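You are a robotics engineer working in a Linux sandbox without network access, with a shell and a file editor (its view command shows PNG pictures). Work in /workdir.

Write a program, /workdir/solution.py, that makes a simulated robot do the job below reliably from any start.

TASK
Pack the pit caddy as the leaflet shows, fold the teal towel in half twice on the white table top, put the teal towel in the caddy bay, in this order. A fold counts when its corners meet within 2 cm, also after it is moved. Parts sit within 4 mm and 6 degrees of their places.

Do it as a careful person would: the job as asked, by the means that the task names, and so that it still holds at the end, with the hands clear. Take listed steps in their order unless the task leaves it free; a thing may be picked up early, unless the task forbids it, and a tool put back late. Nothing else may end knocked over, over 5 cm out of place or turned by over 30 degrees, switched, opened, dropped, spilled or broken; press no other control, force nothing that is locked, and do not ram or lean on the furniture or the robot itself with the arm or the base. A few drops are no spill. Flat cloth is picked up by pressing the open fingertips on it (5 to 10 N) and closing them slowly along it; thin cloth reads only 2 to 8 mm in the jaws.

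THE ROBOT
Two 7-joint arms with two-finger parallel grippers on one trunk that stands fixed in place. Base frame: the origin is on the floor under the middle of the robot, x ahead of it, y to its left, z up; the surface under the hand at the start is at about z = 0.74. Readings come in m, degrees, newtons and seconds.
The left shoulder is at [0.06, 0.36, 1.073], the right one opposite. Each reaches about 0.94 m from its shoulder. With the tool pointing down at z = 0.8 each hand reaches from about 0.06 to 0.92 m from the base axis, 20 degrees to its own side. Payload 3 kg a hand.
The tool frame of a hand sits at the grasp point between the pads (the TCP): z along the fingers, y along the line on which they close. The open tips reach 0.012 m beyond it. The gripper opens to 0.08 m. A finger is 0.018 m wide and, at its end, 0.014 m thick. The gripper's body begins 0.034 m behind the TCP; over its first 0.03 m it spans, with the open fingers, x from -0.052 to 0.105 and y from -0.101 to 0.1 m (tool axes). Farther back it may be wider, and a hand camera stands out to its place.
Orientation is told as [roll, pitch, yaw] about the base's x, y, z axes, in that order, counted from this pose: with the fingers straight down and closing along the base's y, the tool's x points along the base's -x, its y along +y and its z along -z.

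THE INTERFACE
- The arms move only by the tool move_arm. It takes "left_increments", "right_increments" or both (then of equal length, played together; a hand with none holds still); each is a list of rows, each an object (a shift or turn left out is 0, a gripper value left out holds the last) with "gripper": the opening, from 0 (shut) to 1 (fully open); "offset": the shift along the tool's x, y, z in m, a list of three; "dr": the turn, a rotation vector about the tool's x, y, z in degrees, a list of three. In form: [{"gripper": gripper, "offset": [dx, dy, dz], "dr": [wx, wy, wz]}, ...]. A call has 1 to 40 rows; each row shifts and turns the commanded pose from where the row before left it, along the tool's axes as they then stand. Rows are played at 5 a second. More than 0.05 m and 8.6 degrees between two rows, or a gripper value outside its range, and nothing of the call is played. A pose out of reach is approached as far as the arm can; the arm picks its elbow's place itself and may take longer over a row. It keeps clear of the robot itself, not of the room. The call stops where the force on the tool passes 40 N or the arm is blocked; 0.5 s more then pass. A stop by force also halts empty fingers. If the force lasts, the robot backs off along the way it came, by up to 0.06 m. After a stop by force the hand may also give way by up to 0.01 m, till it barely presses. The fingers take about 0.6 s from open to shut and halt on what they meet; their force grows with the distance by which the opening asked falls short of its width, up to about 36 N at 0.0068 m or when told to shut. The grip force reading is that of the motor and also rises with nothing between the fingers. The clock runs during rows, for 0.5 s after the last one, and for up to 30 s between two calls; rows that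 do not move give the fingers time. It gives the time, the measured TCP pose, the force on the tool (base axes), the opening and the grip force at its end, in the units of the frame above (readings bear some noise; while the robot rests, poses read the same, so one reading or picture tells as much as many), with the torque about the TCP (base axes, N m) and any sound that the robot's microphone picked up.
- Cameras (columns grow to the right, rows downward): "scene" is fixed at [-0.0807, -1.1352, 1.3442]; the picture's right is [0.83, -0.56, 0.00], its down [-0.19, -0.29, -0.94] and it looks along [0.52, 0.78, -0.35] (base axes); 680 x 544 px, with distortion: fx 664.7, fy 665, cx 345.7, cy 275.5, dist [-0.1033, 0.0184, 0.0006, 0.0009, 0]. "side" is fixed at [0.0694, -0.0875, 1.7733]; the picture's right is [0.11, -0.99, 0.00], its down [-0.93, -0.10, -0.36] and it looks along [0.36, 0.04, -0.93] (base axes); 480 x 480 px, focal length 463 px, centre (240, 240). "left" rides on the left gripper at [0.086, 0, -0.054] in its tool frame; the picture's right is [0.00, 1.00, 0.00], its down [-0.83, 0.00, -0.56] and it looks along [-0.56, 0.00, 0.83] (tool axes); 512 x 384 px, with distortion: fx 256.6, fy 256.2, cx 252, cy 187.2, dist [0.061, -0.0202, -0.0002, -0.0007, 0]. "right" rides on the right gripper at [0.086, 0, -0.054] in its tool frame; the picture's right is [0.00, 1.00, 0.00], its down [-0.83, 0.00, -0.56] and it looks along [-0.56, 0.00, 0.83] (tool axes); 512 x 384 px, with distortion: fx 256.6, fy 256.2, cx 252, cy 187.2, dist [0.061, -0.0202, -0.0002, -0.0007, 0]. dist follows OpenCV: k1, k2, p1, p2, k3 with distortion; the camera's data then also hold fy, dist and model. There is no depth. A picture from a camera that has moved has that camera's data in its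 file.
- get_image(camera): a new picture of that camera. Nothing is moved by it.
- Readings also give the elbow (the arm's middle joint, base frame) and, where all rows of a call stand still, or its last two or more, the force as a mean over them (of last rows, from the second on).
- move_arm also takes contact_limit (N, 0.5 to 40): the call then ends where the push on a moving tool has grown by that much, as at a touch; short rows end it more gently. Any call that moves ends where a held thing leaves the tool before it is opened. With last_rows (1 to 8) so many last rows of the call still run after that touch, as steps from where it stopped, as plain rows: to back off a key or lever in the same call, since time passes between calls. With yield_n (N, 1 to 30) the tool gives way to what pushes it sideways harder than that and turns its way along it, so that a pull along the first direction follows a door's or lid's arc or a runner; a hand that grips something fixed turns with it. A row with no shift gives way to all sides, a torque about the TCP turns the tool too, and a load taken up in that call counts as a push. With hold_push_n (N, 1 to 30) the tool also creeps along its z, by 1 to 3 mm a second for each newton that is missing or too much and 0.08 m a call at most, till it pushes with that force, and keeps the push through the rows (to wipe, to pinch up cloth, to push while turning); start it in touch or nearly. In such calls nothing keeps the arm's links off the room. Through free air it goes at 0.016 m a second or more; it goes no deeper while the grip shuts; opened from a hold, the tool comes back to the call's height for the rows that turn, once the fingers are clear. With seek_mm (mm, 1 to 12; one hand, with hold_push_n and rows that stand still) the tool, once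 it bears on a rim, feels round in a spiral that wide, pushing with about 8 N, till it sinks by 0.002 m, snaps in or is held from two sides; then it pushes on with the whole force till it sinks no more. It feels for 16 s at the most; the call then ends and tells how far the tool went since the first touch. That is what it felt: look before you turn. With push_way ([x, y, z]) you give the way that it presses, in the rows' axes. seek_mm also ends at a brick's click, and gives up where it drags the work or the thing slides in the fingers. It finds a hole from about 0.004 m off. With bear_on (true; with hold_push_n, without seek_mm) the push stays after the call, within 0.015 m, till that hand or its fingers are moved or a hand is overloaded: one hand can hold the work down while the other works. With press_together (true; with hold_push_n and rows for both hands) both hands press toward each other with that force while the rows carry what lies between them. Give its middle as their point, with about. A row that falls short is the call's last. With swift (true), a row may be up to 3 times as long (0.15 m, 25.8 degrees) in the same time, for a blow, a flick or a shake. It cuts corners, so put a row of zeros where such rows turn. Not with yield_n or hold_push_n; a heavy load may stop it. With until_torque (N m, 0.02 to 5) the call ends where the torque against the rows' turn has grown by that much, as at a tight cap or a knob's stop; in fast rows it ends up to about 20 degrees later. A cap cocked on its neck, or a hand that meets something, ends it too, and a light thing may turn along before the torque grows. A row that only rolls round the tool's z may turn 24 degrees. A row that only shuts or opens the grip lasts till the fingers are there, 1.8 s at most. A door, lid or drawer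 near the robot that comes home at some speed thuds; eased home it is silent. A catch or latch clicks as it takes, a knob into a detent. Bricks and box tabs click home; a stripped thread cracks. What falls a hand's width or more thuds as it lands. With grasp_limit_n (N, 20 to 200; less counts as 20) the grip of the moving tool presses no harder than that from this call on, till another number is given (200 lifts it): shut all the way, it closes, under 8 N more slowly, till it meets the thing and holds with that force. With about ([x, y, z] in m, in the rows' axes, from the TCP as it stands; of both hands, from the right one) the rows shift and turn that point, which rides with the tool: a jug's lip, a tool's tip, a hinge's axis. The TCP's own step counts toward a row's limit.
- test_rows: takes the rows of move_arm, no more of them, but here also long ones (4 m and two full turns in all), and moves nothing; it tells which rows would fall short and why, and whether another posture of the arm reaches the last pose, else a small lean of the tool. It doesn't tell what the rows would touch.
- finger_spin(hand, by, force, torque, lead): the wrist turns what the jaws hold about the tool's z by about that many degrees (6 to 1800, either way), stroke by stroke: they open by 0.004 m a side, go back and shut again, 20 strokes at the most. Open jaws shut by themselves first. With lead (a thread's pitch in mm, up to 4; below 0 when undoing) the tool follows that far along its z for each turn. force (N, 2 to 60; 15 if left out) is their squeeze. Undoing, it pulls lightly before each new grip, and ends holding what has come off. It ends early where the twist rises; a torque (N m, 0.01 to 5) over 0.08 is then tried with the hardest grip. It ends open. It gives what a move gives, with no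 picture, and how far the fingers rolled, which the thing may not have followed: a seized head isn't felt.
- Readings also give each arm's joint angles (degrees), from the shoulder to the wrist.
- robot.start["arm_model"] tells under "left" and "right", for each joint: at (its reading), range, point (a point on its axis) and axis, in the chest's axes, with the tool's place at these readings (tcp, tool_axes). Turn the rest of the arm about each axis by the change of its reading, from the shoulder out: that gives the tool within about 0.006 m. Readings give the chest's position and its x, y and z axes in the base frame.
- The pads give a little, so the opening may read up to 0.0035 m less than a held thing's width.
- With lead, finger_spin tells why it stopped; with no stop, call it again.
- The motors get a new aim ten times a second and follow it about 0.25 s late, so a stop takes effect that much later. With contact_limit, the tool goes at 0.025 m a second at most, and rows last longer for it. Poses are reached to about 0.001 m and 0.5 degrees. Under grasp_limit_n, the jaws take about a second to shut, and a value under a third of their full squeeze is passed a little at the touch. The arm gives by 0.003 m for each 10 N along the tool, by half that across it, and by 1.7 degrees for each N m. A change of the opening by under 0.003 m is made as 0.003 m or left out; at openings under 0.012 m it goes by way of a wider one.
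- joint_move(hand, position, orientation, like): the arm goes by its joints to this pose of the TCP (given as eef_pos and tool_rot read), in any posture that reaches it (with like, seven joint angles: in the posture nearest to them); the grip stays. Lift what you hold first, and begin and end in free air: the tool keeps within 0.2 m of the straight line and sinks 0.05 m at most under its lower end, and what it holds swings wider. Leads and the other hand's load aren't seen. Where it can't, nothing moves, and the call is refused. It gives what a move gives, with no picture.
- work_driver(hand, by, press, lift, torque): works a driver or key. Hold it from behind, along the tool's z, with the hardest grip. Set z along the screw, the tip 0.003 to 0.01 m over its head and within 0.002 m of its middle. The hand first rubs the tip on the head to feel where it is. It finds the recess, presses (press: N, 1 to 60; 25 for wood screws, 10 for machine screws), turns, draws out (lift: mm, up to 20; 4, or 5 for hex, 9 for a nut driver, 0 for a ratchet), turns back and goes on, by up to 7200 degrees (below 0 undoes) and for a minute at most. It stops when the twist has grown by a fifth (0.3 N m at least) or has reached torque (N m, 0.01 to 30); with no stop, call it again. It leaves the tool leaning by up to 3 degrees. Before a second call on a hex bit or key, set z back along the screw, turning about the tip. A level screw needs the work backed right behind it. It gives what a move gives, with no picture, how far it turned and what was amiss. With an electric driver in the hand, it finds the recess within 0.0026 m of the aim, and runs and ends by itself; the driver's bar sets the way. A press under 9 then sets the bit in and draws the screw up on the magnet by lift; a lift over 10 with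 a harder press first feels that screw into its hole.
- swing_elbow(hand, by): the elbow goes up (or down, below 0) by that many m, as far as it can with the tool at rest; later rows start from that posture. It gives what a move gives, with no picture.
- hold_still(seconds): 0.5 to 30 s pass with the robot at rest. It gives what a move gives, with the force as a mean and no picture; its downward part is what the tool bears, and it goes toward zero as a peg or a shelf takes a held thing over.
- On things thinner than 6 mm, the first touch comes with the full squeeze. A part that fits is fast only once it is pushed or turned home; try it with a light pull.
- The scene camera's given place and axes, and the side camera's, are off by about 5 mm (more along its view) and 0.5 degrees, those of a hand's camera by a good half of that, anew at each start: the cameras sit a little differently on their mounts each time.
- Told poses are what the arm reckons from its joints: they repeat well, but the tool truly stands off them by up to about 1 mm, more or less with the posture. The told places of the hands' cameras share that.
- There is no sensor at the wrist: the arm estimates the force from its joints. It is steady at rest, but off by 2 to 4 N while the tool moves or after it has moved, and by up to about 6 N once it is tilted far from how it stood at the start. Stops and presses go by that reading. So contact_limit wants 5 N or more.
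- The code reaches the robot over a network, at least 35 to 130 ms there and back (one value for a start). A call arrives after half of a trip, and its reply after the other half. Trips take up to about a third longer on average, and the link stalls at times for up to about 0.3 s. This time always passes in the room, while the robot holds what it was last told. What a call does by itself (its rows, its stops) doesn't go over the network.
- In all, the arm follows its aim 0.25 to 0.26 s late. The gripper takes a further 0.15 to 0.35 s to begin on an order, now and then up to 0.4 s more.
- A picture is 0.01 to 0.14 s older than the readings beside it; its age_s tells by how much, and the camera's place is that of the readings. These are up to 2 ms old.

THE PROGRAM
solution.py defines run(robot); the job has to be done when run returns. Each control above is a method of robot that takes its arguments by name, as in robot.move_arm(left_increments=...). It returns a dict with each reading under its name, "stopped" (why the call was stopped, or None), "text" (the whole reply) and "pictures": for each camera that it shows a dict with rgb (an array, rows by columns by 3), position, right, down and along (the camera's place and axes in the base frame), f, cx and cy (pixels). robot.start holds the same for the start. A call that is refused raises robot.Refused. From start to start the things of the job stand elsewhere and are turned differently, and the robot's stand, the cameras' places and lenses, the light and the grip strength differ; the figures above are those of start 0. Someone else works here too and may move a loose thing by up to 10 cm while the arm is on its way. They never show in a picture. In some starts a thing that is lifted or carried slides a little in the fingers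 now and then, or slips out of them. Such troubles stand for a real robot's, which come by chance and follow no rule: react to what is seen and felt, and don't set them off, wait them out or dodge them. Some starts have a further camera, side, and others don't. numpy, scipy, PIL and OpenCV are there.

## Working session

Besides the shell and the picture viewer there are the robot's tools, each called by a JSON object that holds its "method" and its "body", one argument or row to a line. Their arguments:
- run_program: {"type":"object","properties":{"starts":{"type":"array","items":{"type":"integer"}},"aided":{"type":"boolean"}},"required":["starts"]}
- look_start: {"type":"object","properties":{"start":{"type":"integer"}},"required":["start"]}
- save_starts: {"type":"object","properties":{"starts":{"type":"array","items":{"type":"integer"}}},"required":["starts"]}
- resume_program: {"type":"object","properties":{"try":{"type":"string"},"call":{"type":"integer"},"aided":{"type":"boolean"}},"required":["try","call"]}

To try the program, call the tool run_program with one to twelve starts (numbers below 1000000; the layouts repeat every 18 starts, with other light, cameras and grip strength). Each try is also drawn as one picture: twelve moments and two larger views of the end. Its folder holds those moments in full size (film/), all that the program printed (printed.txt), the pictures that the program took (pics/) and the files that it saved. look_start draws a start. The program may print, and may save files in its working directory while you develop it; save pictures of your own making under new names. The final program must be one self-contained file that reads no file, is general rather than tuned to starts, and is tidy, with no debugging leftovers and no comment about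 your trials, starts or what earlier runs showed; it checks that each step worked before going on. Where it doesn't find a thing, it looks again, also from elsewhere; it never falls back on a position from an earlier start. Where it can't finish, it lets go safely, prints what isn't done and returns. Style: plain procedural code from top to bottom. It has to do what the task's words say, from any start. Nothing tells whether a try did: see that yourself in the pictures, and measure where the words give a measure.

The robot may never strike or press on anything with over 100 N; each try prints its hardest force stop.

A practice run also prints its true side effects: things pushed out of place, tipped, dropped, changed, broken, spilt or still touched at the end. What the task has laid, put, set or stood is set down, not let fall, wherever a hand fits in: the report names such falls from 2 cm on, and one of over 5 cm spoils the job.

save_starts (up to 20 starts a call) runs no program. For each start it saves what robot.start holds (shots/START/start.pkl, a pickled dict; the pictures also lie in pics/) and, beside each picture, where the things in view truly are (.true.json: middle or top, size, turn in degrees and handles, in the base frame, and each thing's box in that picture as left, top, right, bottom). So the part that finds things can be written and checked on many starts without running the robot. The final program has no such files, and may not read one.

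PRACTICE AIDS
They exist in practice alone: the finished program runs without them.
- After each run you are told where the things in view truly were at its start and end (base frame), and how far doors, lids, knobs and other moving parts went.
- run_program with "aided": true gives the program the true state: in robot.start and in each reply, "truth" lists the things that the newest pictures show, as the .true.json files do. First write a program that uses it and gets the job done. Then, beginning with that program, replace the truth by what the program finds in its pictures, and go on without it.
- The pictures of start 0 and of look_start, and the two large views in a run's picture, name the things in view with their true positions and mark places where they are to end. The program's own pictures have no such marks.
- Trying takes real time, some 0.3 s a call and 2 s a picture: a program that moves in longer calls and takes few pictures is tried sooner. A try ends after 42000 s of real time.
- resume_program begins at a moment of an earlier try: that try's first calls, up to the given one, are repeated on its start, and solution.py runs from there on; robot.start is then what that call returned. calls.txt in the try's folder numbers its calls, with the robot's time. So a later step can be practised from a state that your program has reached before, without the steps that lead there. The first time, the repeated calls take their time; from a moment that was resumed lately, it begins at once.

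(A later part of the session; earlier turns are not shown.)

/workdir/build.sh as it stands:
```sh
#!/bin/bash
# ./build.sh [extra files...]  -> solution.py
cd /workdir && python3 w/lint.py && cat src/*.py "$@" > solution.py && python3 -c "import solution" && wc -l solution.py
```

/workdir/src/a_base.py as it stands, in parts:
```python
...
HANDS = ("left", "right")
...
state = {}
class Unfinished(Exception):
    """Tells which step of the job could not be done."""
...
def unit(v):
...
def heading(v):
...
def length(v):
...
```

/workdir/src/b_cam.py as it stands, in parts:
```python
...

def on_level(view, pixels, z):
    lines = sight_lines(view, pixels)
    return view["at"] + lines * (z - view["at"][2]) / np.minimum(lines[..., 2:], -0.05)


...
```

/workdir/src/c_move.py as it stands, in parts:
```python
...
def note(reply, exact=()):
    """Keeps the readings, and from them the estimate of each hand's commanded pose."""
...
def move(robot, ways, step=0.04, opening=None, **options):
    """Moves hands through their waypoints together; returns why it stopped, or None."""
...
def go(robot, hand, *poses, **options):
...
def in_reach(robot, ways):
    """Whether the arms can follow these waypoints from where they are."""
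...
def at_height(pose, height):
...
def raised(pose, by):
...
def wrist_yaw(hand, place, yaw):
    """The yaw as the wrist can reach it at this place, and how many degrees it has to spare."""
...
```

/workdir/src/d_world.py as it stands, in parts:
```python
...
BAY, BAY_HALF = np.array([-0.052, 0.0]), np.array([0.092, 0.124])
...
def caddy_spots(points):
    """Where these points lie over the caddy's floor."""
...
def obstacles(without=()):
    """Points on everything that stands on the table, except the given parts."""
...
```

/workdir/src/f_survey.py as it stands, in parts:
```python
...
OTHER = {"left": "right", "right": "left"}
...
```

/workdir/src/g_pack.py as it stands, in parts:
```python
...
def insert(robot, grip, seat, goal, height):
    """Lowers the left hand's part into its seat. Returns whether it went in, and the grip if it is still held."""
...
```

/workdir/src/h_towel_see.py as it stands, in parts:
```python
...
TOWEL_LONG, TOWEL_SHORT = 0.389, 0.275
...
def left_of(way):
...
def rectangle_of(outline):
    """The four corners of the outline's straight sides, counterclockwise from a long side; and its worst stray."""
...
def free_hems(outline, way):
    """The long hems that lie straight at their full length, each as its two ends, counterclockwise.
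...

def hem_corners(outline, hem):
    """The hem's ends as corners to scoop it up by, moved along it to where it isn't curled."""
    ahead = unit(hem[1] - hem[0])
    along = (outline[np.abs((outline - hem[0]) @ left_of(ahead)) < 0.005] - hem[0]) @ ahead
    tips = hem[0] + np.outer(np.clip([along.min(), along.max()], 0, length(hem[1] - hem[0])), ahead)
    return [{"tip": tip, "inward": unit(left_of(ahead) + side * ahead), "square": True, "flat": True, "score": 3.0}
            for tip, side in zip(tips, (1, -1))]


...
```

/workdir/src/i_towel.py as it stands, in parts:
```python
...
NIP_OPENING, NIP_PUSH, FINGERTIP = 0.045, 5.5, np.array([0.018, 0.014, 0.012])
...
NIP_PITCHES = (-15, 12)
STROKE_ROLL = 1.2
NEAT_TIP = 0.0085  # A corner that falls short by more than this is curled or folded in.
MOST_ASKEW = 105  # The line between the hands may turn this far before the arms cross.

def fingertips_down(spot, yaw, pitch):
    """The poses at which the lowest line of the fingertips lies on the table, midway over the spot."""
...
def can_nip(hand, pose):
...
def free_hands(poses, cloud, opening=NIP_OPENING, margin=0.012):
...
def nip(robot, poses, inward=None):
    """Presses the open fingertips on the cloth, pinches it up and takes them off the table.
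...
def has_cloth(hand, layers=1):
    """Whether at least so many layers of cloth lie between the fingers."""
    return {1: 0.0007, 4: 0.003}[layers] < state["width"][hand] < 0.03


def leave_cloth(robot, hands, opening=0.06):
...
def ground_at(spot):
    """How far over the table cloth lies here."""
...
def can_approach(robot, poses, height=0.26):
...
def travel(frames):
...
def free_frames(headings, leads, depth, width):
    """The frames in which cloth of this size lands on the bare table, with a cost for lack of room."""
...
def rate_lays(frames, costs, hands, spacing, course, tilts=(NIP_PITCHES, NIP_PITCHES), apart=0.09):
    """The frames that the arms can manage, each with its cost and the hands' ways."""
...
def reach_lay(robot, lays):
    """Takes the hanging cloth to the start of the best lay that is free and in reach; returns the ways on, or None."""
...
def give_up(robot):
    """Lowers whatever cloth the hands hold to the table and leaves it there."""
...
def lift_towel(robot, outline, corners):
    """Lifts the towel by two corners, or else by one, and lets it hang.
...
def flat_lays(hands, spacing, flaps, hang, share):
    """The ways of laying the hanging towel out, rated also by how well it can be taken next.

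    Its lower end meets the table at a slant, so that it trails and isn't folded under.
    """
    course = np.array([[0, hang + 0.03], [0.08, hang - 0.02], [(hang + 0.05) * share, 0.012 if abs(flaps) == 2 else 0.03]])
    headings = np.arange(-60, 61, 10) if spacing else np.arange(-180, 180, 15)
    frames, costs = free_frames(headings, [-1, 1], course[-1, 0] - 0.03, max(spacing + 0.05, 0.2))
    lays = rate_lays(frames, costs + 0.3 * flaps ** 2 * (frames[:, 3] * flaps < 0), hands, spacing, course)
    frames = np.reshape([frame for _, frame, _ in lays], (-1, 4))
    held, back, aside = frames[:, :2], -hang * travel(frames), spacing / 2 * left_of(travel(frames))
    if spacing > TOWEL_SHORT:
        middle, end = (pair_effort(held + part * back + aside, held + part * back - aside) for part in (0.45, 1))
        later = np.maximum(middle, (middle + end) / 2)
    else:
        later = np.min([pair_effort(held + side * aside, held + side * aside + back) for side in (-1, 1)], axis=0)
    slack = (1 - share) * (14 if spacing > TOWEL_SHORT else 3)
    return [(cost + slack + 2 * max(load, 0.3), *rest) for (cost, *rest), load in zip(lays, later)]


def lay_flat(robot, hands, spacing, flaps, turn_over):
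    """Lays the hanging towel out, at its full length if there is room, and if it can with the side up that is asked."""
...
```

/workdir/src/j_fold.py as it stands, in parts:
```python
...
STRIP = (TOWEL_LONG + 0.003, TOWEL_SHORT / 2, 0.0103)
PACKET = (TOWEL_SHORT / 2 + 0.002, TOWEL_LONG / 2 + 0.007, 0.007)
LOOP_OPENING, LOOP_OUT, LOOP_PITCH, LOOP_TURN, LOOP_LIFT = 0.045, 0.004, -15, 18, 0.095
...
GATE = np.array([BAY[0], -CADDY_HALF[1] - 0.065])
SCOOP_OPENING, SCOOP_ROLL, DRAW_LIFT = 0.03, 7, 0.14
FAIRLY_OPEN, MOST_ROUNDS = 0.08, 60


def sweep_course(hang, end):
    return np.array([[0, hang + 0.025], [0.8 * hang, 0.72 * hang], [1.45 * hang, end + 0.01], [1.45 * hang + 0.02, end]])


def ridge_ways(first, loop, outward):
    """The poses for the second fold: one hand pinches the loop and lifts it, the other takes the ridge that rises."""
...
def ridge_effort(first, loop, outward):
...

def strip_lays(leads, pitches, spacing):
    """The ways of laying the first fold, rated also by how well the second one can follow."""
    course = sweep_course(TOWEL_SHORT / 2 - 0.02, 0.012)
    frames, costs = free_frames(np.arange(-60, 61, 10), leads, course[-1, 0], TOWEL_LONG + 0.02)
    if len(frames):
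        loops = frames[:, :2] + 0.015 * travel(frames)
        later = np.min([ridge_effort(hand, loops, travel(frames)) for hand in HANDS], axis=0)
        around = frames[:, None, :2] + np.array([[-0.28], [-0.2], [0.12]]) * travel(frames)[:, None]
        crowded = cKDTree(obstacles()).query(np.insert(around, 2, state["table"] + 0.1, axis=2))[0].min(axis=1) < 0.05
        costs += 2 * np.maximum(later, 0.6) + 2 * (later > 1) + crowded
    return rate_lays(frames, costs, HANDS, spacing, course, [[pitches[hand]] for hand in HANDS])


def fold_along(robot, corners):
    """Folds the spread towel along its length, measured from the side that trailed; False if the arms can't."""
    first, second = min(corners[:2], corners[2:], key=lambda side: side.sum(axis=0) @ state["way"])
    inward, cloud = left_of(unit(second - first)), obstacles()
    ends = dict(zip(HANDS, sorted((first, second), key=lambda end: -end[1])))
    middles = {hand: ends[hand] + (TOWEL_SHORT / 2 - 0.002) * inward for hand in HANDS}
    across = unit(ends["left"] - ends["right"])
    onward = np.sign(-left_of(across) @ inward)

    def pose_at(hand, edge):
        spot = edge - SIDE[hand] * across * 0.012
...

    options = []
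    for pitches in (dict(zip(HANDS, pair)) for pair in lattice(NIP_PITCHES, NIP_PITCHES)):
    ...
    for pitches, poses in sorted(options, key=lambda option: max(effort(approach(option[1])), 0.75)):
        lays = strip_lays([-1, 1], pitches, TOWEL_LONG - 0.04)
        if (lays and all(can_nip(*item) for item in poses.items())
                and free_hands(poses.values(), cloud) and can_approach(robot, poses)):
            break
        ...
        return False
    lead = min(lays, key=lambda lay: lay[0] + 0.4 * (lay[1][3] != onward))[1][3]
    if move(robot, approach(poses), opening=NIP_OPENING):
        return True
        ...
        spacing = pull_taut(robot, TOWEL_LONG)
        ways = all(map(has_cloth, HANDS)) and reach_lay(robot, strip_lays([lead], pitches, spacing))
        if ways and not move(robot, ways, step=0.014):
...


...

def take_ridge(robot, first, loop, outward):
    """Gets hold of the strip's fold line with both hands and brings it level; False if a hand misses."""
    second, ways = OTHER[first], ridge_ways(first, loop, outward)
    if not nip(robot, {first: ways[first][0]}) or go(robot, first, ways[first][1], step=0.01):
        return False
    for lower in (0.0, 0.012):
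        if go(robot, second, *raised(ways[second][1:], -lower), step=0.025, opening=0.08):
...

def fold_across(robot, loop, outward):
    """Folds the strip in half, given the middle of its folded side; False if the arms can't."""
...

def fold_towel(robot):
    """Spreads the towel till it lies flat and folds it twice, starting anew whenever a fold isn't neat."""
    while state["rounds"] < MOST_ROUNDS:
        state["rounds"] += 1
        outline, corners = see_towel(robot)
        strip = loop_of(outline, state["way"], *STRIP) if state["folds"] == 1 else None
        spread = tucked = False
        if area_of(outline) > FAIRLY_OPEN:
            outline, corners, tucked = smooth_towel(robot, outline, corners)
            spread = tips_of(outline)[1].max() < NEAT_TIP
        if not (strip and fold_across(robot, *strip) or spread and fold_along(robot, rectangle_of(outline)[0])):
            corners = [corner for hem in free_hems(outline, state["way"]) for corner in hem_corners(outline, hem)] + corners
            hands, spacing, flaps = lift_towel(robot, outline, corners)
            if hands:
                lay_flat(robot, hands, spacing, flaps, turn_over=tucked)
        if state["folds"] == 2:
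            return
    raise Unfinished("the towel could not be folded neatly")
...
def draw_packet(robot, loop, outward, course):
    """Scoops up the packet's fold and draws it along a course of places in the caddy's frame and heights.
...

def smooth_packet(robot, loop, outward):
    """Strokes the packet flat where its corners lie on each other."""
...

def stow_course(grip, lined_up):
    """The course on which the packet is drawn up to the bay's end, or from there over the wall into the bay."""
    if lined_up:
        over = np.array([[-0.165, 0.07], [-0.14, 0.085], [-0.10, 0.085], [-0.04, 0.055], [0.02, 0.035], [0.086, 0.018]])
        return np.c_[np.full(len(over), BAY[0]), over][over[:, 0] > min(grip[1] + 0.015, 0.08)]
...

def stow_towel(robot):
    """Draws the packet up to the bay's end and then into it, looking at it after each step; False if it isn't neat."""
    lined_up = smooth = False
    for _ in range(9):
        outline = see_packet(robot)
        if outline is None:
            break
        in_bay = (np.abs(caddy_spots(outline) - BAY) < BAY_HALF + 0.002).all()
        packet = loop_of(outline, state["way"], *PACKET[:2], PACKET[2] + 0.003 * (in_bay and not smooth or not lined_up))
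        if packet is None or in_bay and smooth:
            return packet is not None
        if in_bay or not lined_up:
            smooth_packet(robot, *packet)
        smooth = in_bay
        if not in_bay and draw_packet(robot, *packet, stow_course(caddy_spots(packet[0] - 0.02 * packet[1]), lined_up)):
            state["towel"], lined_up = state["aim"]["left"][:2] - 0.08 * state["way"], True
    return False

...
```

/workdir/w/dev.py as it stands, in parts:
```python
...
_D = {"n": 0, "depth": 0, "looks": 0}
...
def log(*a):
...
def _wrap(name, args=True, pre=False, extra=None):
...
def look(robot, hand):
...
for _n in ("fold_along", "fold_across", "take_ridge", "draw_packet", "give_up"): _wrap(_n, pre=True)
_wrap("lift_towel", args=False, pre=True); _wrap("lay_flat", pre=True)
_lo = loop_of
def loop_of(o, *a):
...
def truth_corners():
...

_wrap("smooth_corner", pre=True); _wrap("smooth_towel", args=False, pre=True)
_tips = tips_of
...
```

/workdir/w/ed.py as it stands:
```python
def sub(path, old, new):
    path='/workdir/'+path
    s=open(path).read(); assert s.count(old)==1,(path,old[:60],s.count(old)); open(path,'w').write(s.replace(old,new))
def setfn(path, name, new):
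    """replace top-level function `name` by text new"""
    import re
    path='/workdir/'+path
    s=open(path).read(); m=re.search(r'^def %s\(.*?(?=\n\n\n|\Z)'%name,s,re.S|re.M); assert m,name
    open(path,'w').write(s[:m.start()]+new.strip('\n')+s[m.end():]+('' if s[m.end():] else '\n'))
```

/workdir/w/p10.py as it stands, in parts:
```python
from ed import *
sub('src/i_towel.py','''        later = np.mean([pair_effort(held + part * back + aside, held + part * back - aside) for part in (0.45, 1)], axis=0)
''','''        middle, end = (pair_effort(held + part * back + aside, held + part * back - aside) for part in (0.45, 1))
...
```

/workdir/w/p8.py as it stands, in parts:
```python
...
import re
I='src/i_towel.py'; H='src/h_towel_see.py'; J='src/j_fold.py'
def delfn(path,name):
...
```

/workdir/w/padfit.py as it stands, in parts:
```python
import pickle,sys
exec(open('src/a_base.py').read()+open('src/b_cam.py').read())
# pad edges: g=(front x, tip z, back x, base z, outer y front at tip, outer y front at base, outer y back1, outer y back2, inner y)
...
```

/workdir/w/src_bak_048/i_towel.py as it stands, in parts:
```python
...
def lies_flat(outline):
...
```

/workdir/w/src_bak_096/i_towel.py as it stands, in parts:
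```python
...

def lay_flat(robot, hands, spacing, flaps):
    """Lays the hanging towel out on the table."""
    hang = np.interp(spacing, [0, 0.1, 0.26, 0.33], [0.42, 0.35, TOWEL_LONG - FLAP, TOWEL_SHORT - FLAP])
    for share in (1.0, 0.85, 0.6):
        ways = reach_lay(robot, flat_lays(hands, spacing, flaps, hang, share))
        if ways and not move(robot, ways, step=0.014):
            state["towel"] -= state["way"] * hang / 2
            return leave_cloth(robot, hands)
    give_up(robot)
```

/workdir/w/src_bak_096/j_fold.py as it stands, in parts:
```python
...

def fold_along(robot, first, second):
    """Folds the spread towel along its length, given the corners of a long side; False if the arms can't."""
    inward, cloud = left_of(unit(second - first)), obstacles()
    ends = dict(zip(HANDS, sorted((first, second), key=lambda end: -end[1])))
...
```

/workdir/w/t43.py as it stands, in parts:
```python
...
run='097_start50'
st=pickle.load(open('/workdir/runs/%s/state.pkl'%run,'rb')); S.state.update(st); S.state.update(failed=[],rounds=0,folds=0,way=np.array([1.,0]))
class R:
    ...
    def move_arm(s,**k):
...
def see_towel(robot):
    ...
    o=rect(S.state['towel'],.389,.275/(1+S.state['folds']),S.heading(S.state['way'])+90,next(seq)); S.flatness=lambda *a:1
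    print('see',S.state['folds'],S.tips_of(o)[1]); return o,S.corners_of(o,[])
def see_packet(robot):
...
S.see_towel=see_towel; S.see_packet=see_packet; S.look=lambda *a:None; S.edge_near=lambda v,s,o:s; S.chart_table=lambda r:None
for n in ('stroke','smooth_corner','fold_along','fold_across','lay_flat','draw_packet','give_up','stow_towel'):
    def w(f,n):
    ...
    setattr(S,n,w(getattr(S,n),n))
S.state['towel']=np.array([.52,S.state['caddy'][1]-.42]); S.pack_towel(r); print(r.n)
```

```bash
cd /workdir/w; cat > p11.py <<'E'
from ed import *
import re
def drop(path, name):
    s=open('/workdir/'+path).read()
    s2=re.sub(r'\n\n\ndef %s\(.*?(?=\n\n\n(def |# --|[A-Z_]+ =)|\n?\Z)'%name,'',s,count=1,flags=re.S); assert s2!=s,name
    open('/workdir/'+path,'w').write(s2)
drop('src/h_towel_see.py','tips_of'); drop('src/i_towel.py','stroke'); drop('src/i_towel.py','smooth_corner')
drop('src/j_fold.py','smooth_towel'); drop('src/j_fold.py','smooth_packet'); drop('src/b_cam.py','on_level')
sub('src/i_towel.py','''STROKE_ROLL = 1.2
NEAT_TIP = 0.0085  # A corner that falls short by more than this is curled or folded in.
''','')
sub('src/h_towel_see.py','''def hem_corners(outline, hem):''','''def lies_flat(outline, hem, way):
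    """Whether the towel lies flat from this hem to beyond its middle, with both corners of the hem showing."""
    ahead = unit(hem[1] - hem[0])
    along, depth = (outline - hem.mean(axis=0)) @ ahead, (outline - hem[0]) @ left_of(ahead)
    flanks = np.abs(along[(depth > 0.02) & (depth < TOWEL_SHORT / 2 + 0.025)]) - length(hem[1] - hem[0]) / 2
    tucked = TOWEL_SHORT - np.median(depth[depth > 0.16])
    return (np.abs(flanks).max() < 0.015 and length(outline[:, None] - hem).min(axis=0).max() < 0.015
            and tucked < (0.068 if left_of(ahead) @ way > 0.7 else 0.008))


def hem_corners(outline, hem):''')
sub('src/i_towel.py','''    Its lower end meets the table at a slant, so that it trails and isn't folded under.
    """
    course = np.array([[0, hang + 0.03], [0.08, hang - 0.02], [(hang + 0.05) * share, 0.012 if abs(flaps) == 2 else 0.03]])''',
'''    Its lower end is first dragged over the table, so that it trails and isn't folded under.
    """
    course = np.array([[0, hang + 0.02], [0.17, hang - 0.06], [hang + 0.08, 0.012 if abs(flaps) == 2 else 0.03]])
    course[:, 0] *= share''')
sub('src/i_towel.py','course[-1, 0] - 0.03, max(spacing','course[-1, 0] - 0.04, max(spacing')
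setfn('src/i_towel.py','lay_flat','''def lay_flat(robot, hands, spacing, flaps):
    """Lays the hanging towel out on the table, at its full length if there is room."""
    hang = np.interp(spacing, [0, 0.1, 0.24, 0.35], [0.42, 0.36, 0.36, 0.24 if abs(flaps) == 2 else 0.255])
    for shares in ((1.0, 0.82), (0.58,)):
        ways = reach_lay(robot, [lay for share in shares for lay in flat_lays(hands, spacing, flaps, hang, share)])
        if ways and not move(robot, ways, step=0.014):
            state["towel"] -= state["way"] * hang / 2
            return leave_cloth(robot, hands)
    give_up(robot)
''')
F='src/j_fold.py'
setfn(F,'sweep_course','''def sweep_course(hang, end, drag=0.0):
    """The course for laying a fold; dragging it on at half its height unrolls the ends."""
    return np.array([[0, hang + 0.025], [0.8 * hang, 0.72 * hang], [0.95 * hang + drag, 0.58 * hang],
                     [1.45 * hang + drag, end + 0.01], [1.45 * hang + drag + 0.02, end]])
''')
setfn(F,'strip_lays','''def strip_lays(pitches, spacing):
    """The ways of laying the first fold, rated also by how well the second one can follow."""
    lays, things = [], cKDTree(obstacles())
    for drag, cost in ((0.065, 0.0), (0.03, 0.3), (0.0, 0.7)):
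        course = sweep_course(TOWEL_SHORT / 2 - 0.02, 0.012, drag)
        frames, costs = free_frames(np.arange(-60, 61, 10), [-1, 1], course[-1, 0] - 0.03, TOWEL_LONG + 0.02)
        if len(frames):
            loops = frames[:, :2] + 0.015 * travel(frames)
            later = np.min([ridge_effort(hand, loops, travel(frames)) for hand in HANDS], axis=0)
            around = frames[:, None, :2] + np.array([[-0.28], [-0.2], [0.12]]) * travel(frames)[:, None]
            crowded = things.query(np.insert(around, 2, state["table"] + 0.1, axis=2))[0].min(axis=1) < 0.05
            costs += cost + 2 * np.maximum(later, 0.6) + 2 * (later > 1) + crowded
            lays += rate_lays(frames, costs, HANDS, spacing, course, [[pitches[hand]] for hand in HANDS])
    return lays
''')
sub(F,'''def fold_along(robot, corners):
    """Folds the spread towel along its length, measured from the side that trailed; False if the arms can't."""
    first, second = min(corners[:2], corners[2:], key=lambda side: side.sum(axis=0) @ state["way"])
''','''def fold_along(robot, first, second):
    """Folds the spread towel along its length, given the ends of a long hem; False if the arms can't."""
''')
sub(F,'''    onward = np.sign(-left_of(across) @ inward)
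''','')
sub(F,'''        lays = strip_lays([-1, 1], pitches, TOWEL_LONG - 0.04)
        if (lays and all(can_nip(*item) for item in poses.items())
                and free_hands(poses.values(), cloud) and can_approach(robot, poses)):''','''        if (all(can_nip(*item) for item in poses.items()) and free_hands(poses.values(), cloud)
                and strip_lays(pitches, TOWEL_LONG - 0.04) and can_approach(robot, poses)):''')
sub(F,'''    lead = min(lays, key=lambda lay: lay[0] + 0.4 * (lay[1][3] != onward))[1][3]
''','')
sub(F,'strip_lays([lead], pitches, spacing)','strip_lays(pitches, spacing)')
sub(F,'''def take_ridge(robot, first, loop, outward):
    """Gets hold of the strip's fold line with both hands and brings it level; False if a hand misses."""
    second, ways = OTHER[first], ridge_ways(first, loop, outward)
    if not nip(robot, {first: ways[first][0]}) or go(robot, first, ways[first][1], step=0.01):
        return False
''','''def pinch_loop(robot, hand, loop, outward):
    """Pinches both layers of the strip at its fold, reaching a little farther in after each miss."""
    for deeper in (0.0, 0.003, 0.006):
        if nip(robot, {hand: ridge_ways(hand, loop - deeper * outward, outward)[hand][0]}) and has_cloth(hand, 3):
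            return True
        leave_cloth(robot, [hand], LOOP_OPENING)
    return False


def take_ridge(robot, first, loop, outward):
    """Gets hold of the strip's fold line with both hands and brings it level; False if a hand misses."""
    second, ways = OTHER[first], ridge_ways(first, loop, outward)
    if not pinch_loop(robot, first, loop, outward) or go(robot, first, ways[first][1], step=0.01):
        return False
''')
sub('src/i_towel.py','{1: 0.0007, 4: 0.003}','{1: 0.0007, 3: 0.00255, 4: 0.003}')
setfn(F,'fold_towel','''def fold_towel(robot):
    """Spreads the towel till it lies flat and folds it twice, starting anew whenever a fold isn't neat."""
    while state["rounds"] < MOST_ROUNDS:
        state["rounds"] += 1
        outline, corners = see_towel(robot)
        strip = loop_of(outline, state["way"], *STRIP) if state["folds"] == 1 else None
        hems = sorted(free_hems(outline, state["way"]), key=lambda hem: hem.sum(axis=0) @ state["way"])
        flat = [hem for hem in hems if lies_flat(outline, hem, state["way"])]
        if not (strip and fold_across(robot, *strip) or flat and fold_along(robot, *flat[0])):
            corners = [corner for hem in hems for corner in hem_corners(outline, hem)] + corners
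            hands, spacing, flaps = lift_towel(robot, outline, corners)
            if hands:
                lay_flat(robot, hands, spacing, flaps)
        if state["folds"] == 2:
            return
    raise Unfinished("the towel could not be folded neatly")
''')
sub(F,'''[[-0.165, 0.07], [-0.14, 0.085], [-0.10, 0.085], [-0.04, 0.055], [0.02, 0.035], [0.086, 0.018]])''',
'''[[-0.165, 0.07], [-0.14, 0.085], [-0.10, 0.10], [-0.04, 0.11], [0.02, 0.11], [0.06, 0.07],
                         [0.086, 0.018]])''')
sub(F,'0.03, 7, 0.14','0.03, 7, 0.147')
sub(F,'''def stow_course(grip, lined_up):''','''def look_at_tip(robot, tip, outward, back, heights):
    """A picture of the packet's corner, with the left camera so far inside it and as low as it is free; or None."""
    place, cloud = tip + (CAMERA_BEHIND - back) * outward, obstacles()
    for height in heights:
        pose = np.r_[place, state["table"] + height, 0, 0, wrist_yaw("left", place, heading(outward))[0]]
        way = [at_height(state["aim"]["left"], 0.2), at_height(pose, 0.2), pose]
        if free_hands([pose, raised(pose, 0.04)], cloud, 0.08) and in_reach(robot, {"left": way}):
            return None if go(robot, "left", *way, opening=0.08) else look(robot, "left")
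    return None


def pat_tip(robot, tip, outward):
    """Presses the packet's corners down on each other, coming from inside so that none is turned over."""
    cloud = obstacles()
    for inside, turned in product((0.016, 0.024), (0, 90, -90)):
        spot = tip - inside * outward
        pose = raised(fingertips_down(spot, wrist_yaw("left", spot, heading(outward) + turned)[0], 0), ground_at(spot))
        hover = pose + np.r_[-0.025 * outward, 0.035, 0, 0, 0]
        way = [at_height(state["aim"]["left"], 0.2), at_height(hover, 0.2), hover]
        if free_hands([hover, pose], cloud, 0, 0.003) and in_reach(robot, {"left": [*way, raised(pose, 0.003)]}):
            if not go(robot, "left", *way, opening=0) and not go(robot, "left", raised(pose, 0.008), contact_limit=8):
                note(robot.move_arm(left_increments=[{}] * 5, hold_push_n=NIP_PUSH), exact=["left"])
            go(robot, "left", at_height(state["aim"]["left"], 0.2))
            return


def corners_meet(robot, outline):
    """Looks closely at the place where the towel's four corners lie on each other."""
    corners = rectangle_of(outline)[0]
    k = (corners @ (state["hems"] * left_of(state["way"]) - state["way"])).argmax()
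    tip, outward = corners[k], unit(corners[k] - corners[k - 2])
    look_at_tip(robot, tip, outward, 0.21, (0.065, 0.085, 0.11, 0.14))
    look_at_tip(robot, tip, outward, 0.05, (0.085, 0.11, 0.14, 0.18))
    return tip, outward


def stow_course(grip, lined_up):''')
sub(F,'FAIRLY_OPEN, MOST_ROUNDS = 0.08, 60','CAMERA_BEHIND = 0.086\nMOST_ROUNDS = 150')
setfn(F,'stow_towel','''def stow_towel(robot):
    """Draws the packet up to the bay's end and then into it, looking at it after each step; False if it isn't neat."""
    lined_up = False
    for _ in range(9):
        outline = see_packet(robot)
        if outline is None:
            break
        in_bay = (np.abs(caddy_spots(outline) - BAY) < BAY_HALF + 0.002).all()
        packet = loop_of(outline, state["way"], *PACKET[:2], 0.007 if in_bay else PACKET[2])
        if packet is None or (lined_up or in_bay) and not corners_meet(robot, outline):
            break
        if in_bay:
            return True
        if draw_packet(robot, *packet, stow_course(caddy_spots(packet[0] - 0.02 * packet[1]), lined_up)):
            state["towel"], lined_up = state["aim"]["left"][:2] - 0.08 * state["way"], True
    return False
''')
sub(F,'TOWEL_LONG / 2 + 0.007, 0.007)','TOWEL_LONG / 2 + 0.007, 0.0125)')
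s=open('dev.py').read(); s=s[:s.index('_wrap("smooth_corner", pre=True)')]+'_wrap("pinch_loop", args=False); _wrap("lies_flat", args=False); _wrap("pat_tip", pre=True); _wrap("look_at_tip")\n'; open('dev.py','w').write(s)
E
python3 p11.py; cat > e5.py <<'E'

# ---- batch: accept by truth, verifier pictures logged
ROUNDS = 30
def tgap(robot, tag):
    c = truth_corners(); w = state["way"]
    if c is None or not w.any(): log("GAP", tag, "none"); return 1.0
    d = c - c.mean(0); g = length(c[:, None] - c).max()
    log("GAP", tag, round(g * 1000), np.round(np.c_[d[:, :2] @ w, d[:, :2] @ left_of(w) * -state["hems"], c[:, 2] - .74] * 1000).ravel()); return g
_tr = take_ridge
def take_ridge(robot, first, *a):
    r = _tr(robot, first, *a)
    log("RIDGE", first, r, state["width"], state["pose"]); return r
_sp = see_packet
def see_packet(robot):
    o = _sp(robot); _D["bay"] = o is not None and (np.abs(caddy_spots(o) - BAY) < BAY_HALF + 0.002).all()
    _D["g"] = tgap(robot, "bay" if _D["bay"] else "table")
    return o
_cm = corners_meet
def corners_meet(robot, outline):
    tip, out = _cm(robot, outline)
    if .014 < _D["g"] < .04:
        pat_tip(robot, tip, out); _cm(robot, outline); _D["g"] = tgap(robot, "pat")
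    return _D["g"] < (.02 if _D["bay"] else .03)
_st = stow_towel
def stow_towel(robot):
    r = _st(robot); log("STOWED", r, _D["g"]); return r
_ft = pack_towel
def pack_towel(robot):
    state["rounds"] = MOST_ROUNDS - ROUNDS; log("PACKED"); _ft(robot); log("DONE")
    print("rounds", state["rounds"] - MOST_ROUNDS + ROUNDS, "gap", _D["g"])
E
sed -i "s/print('see',S.state\['folds'\],S.tips_of(o)\[1\])/print('see',S.state['folds'])/; s/('stroke','smooth_corner','fold_along'/('look_at_tip','pat_tip','fold_along'/" t43.py
sed -i "s/^S.state\['towel'\]=np.array(\[.52/_c=S.corners_meet\nS.corners_meet=lambda r,o:(S.pat_tip(r,*_c(r,o)),1)\n&/" t43.py
cd ..; ./build.sh 2>&1 | tail -8 && cd w && python3 t43.py
```

```text
dup []
undefined set() shadow {('finger_mask', 'block'), ('sight_lines', 'flat'), ('project', 'flat'), ('fold_towel', 'flat'), ('likeness', 'product'), ('fill_seat', 'lift'), ('seat_goal', 'lift'), ('straight_run', 'run'), ('add', 'shift')}
unused ['sight_lines', 'pat_tip'] long lines 10
2275 solution.py
see 0
fold_along True 0.9
see 1
lay_flat None 0.2
see 0
fold_along True 0.9
see 1
fold_across True 0.1
packet [-0.0395 -0.3627]
draw_packet True 0.0
packet [-0.0464125 -0.2927   ]
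look_at_tip None 0.0
look_at_tip None 0.0
pat_tip None 0.0
draw_packet True 0.0
packet [-5.20000000e-02  1.00689686e-17]
look_at_tip None 0.0
look_at_tip None 0.0
pat_tip None 0.0
stow_towel True 0.1
112
```

```bash
cd /workdir; ./build.sh w/dev.py w/e5.py | tail -1
```

```text
2441 solution.py
```

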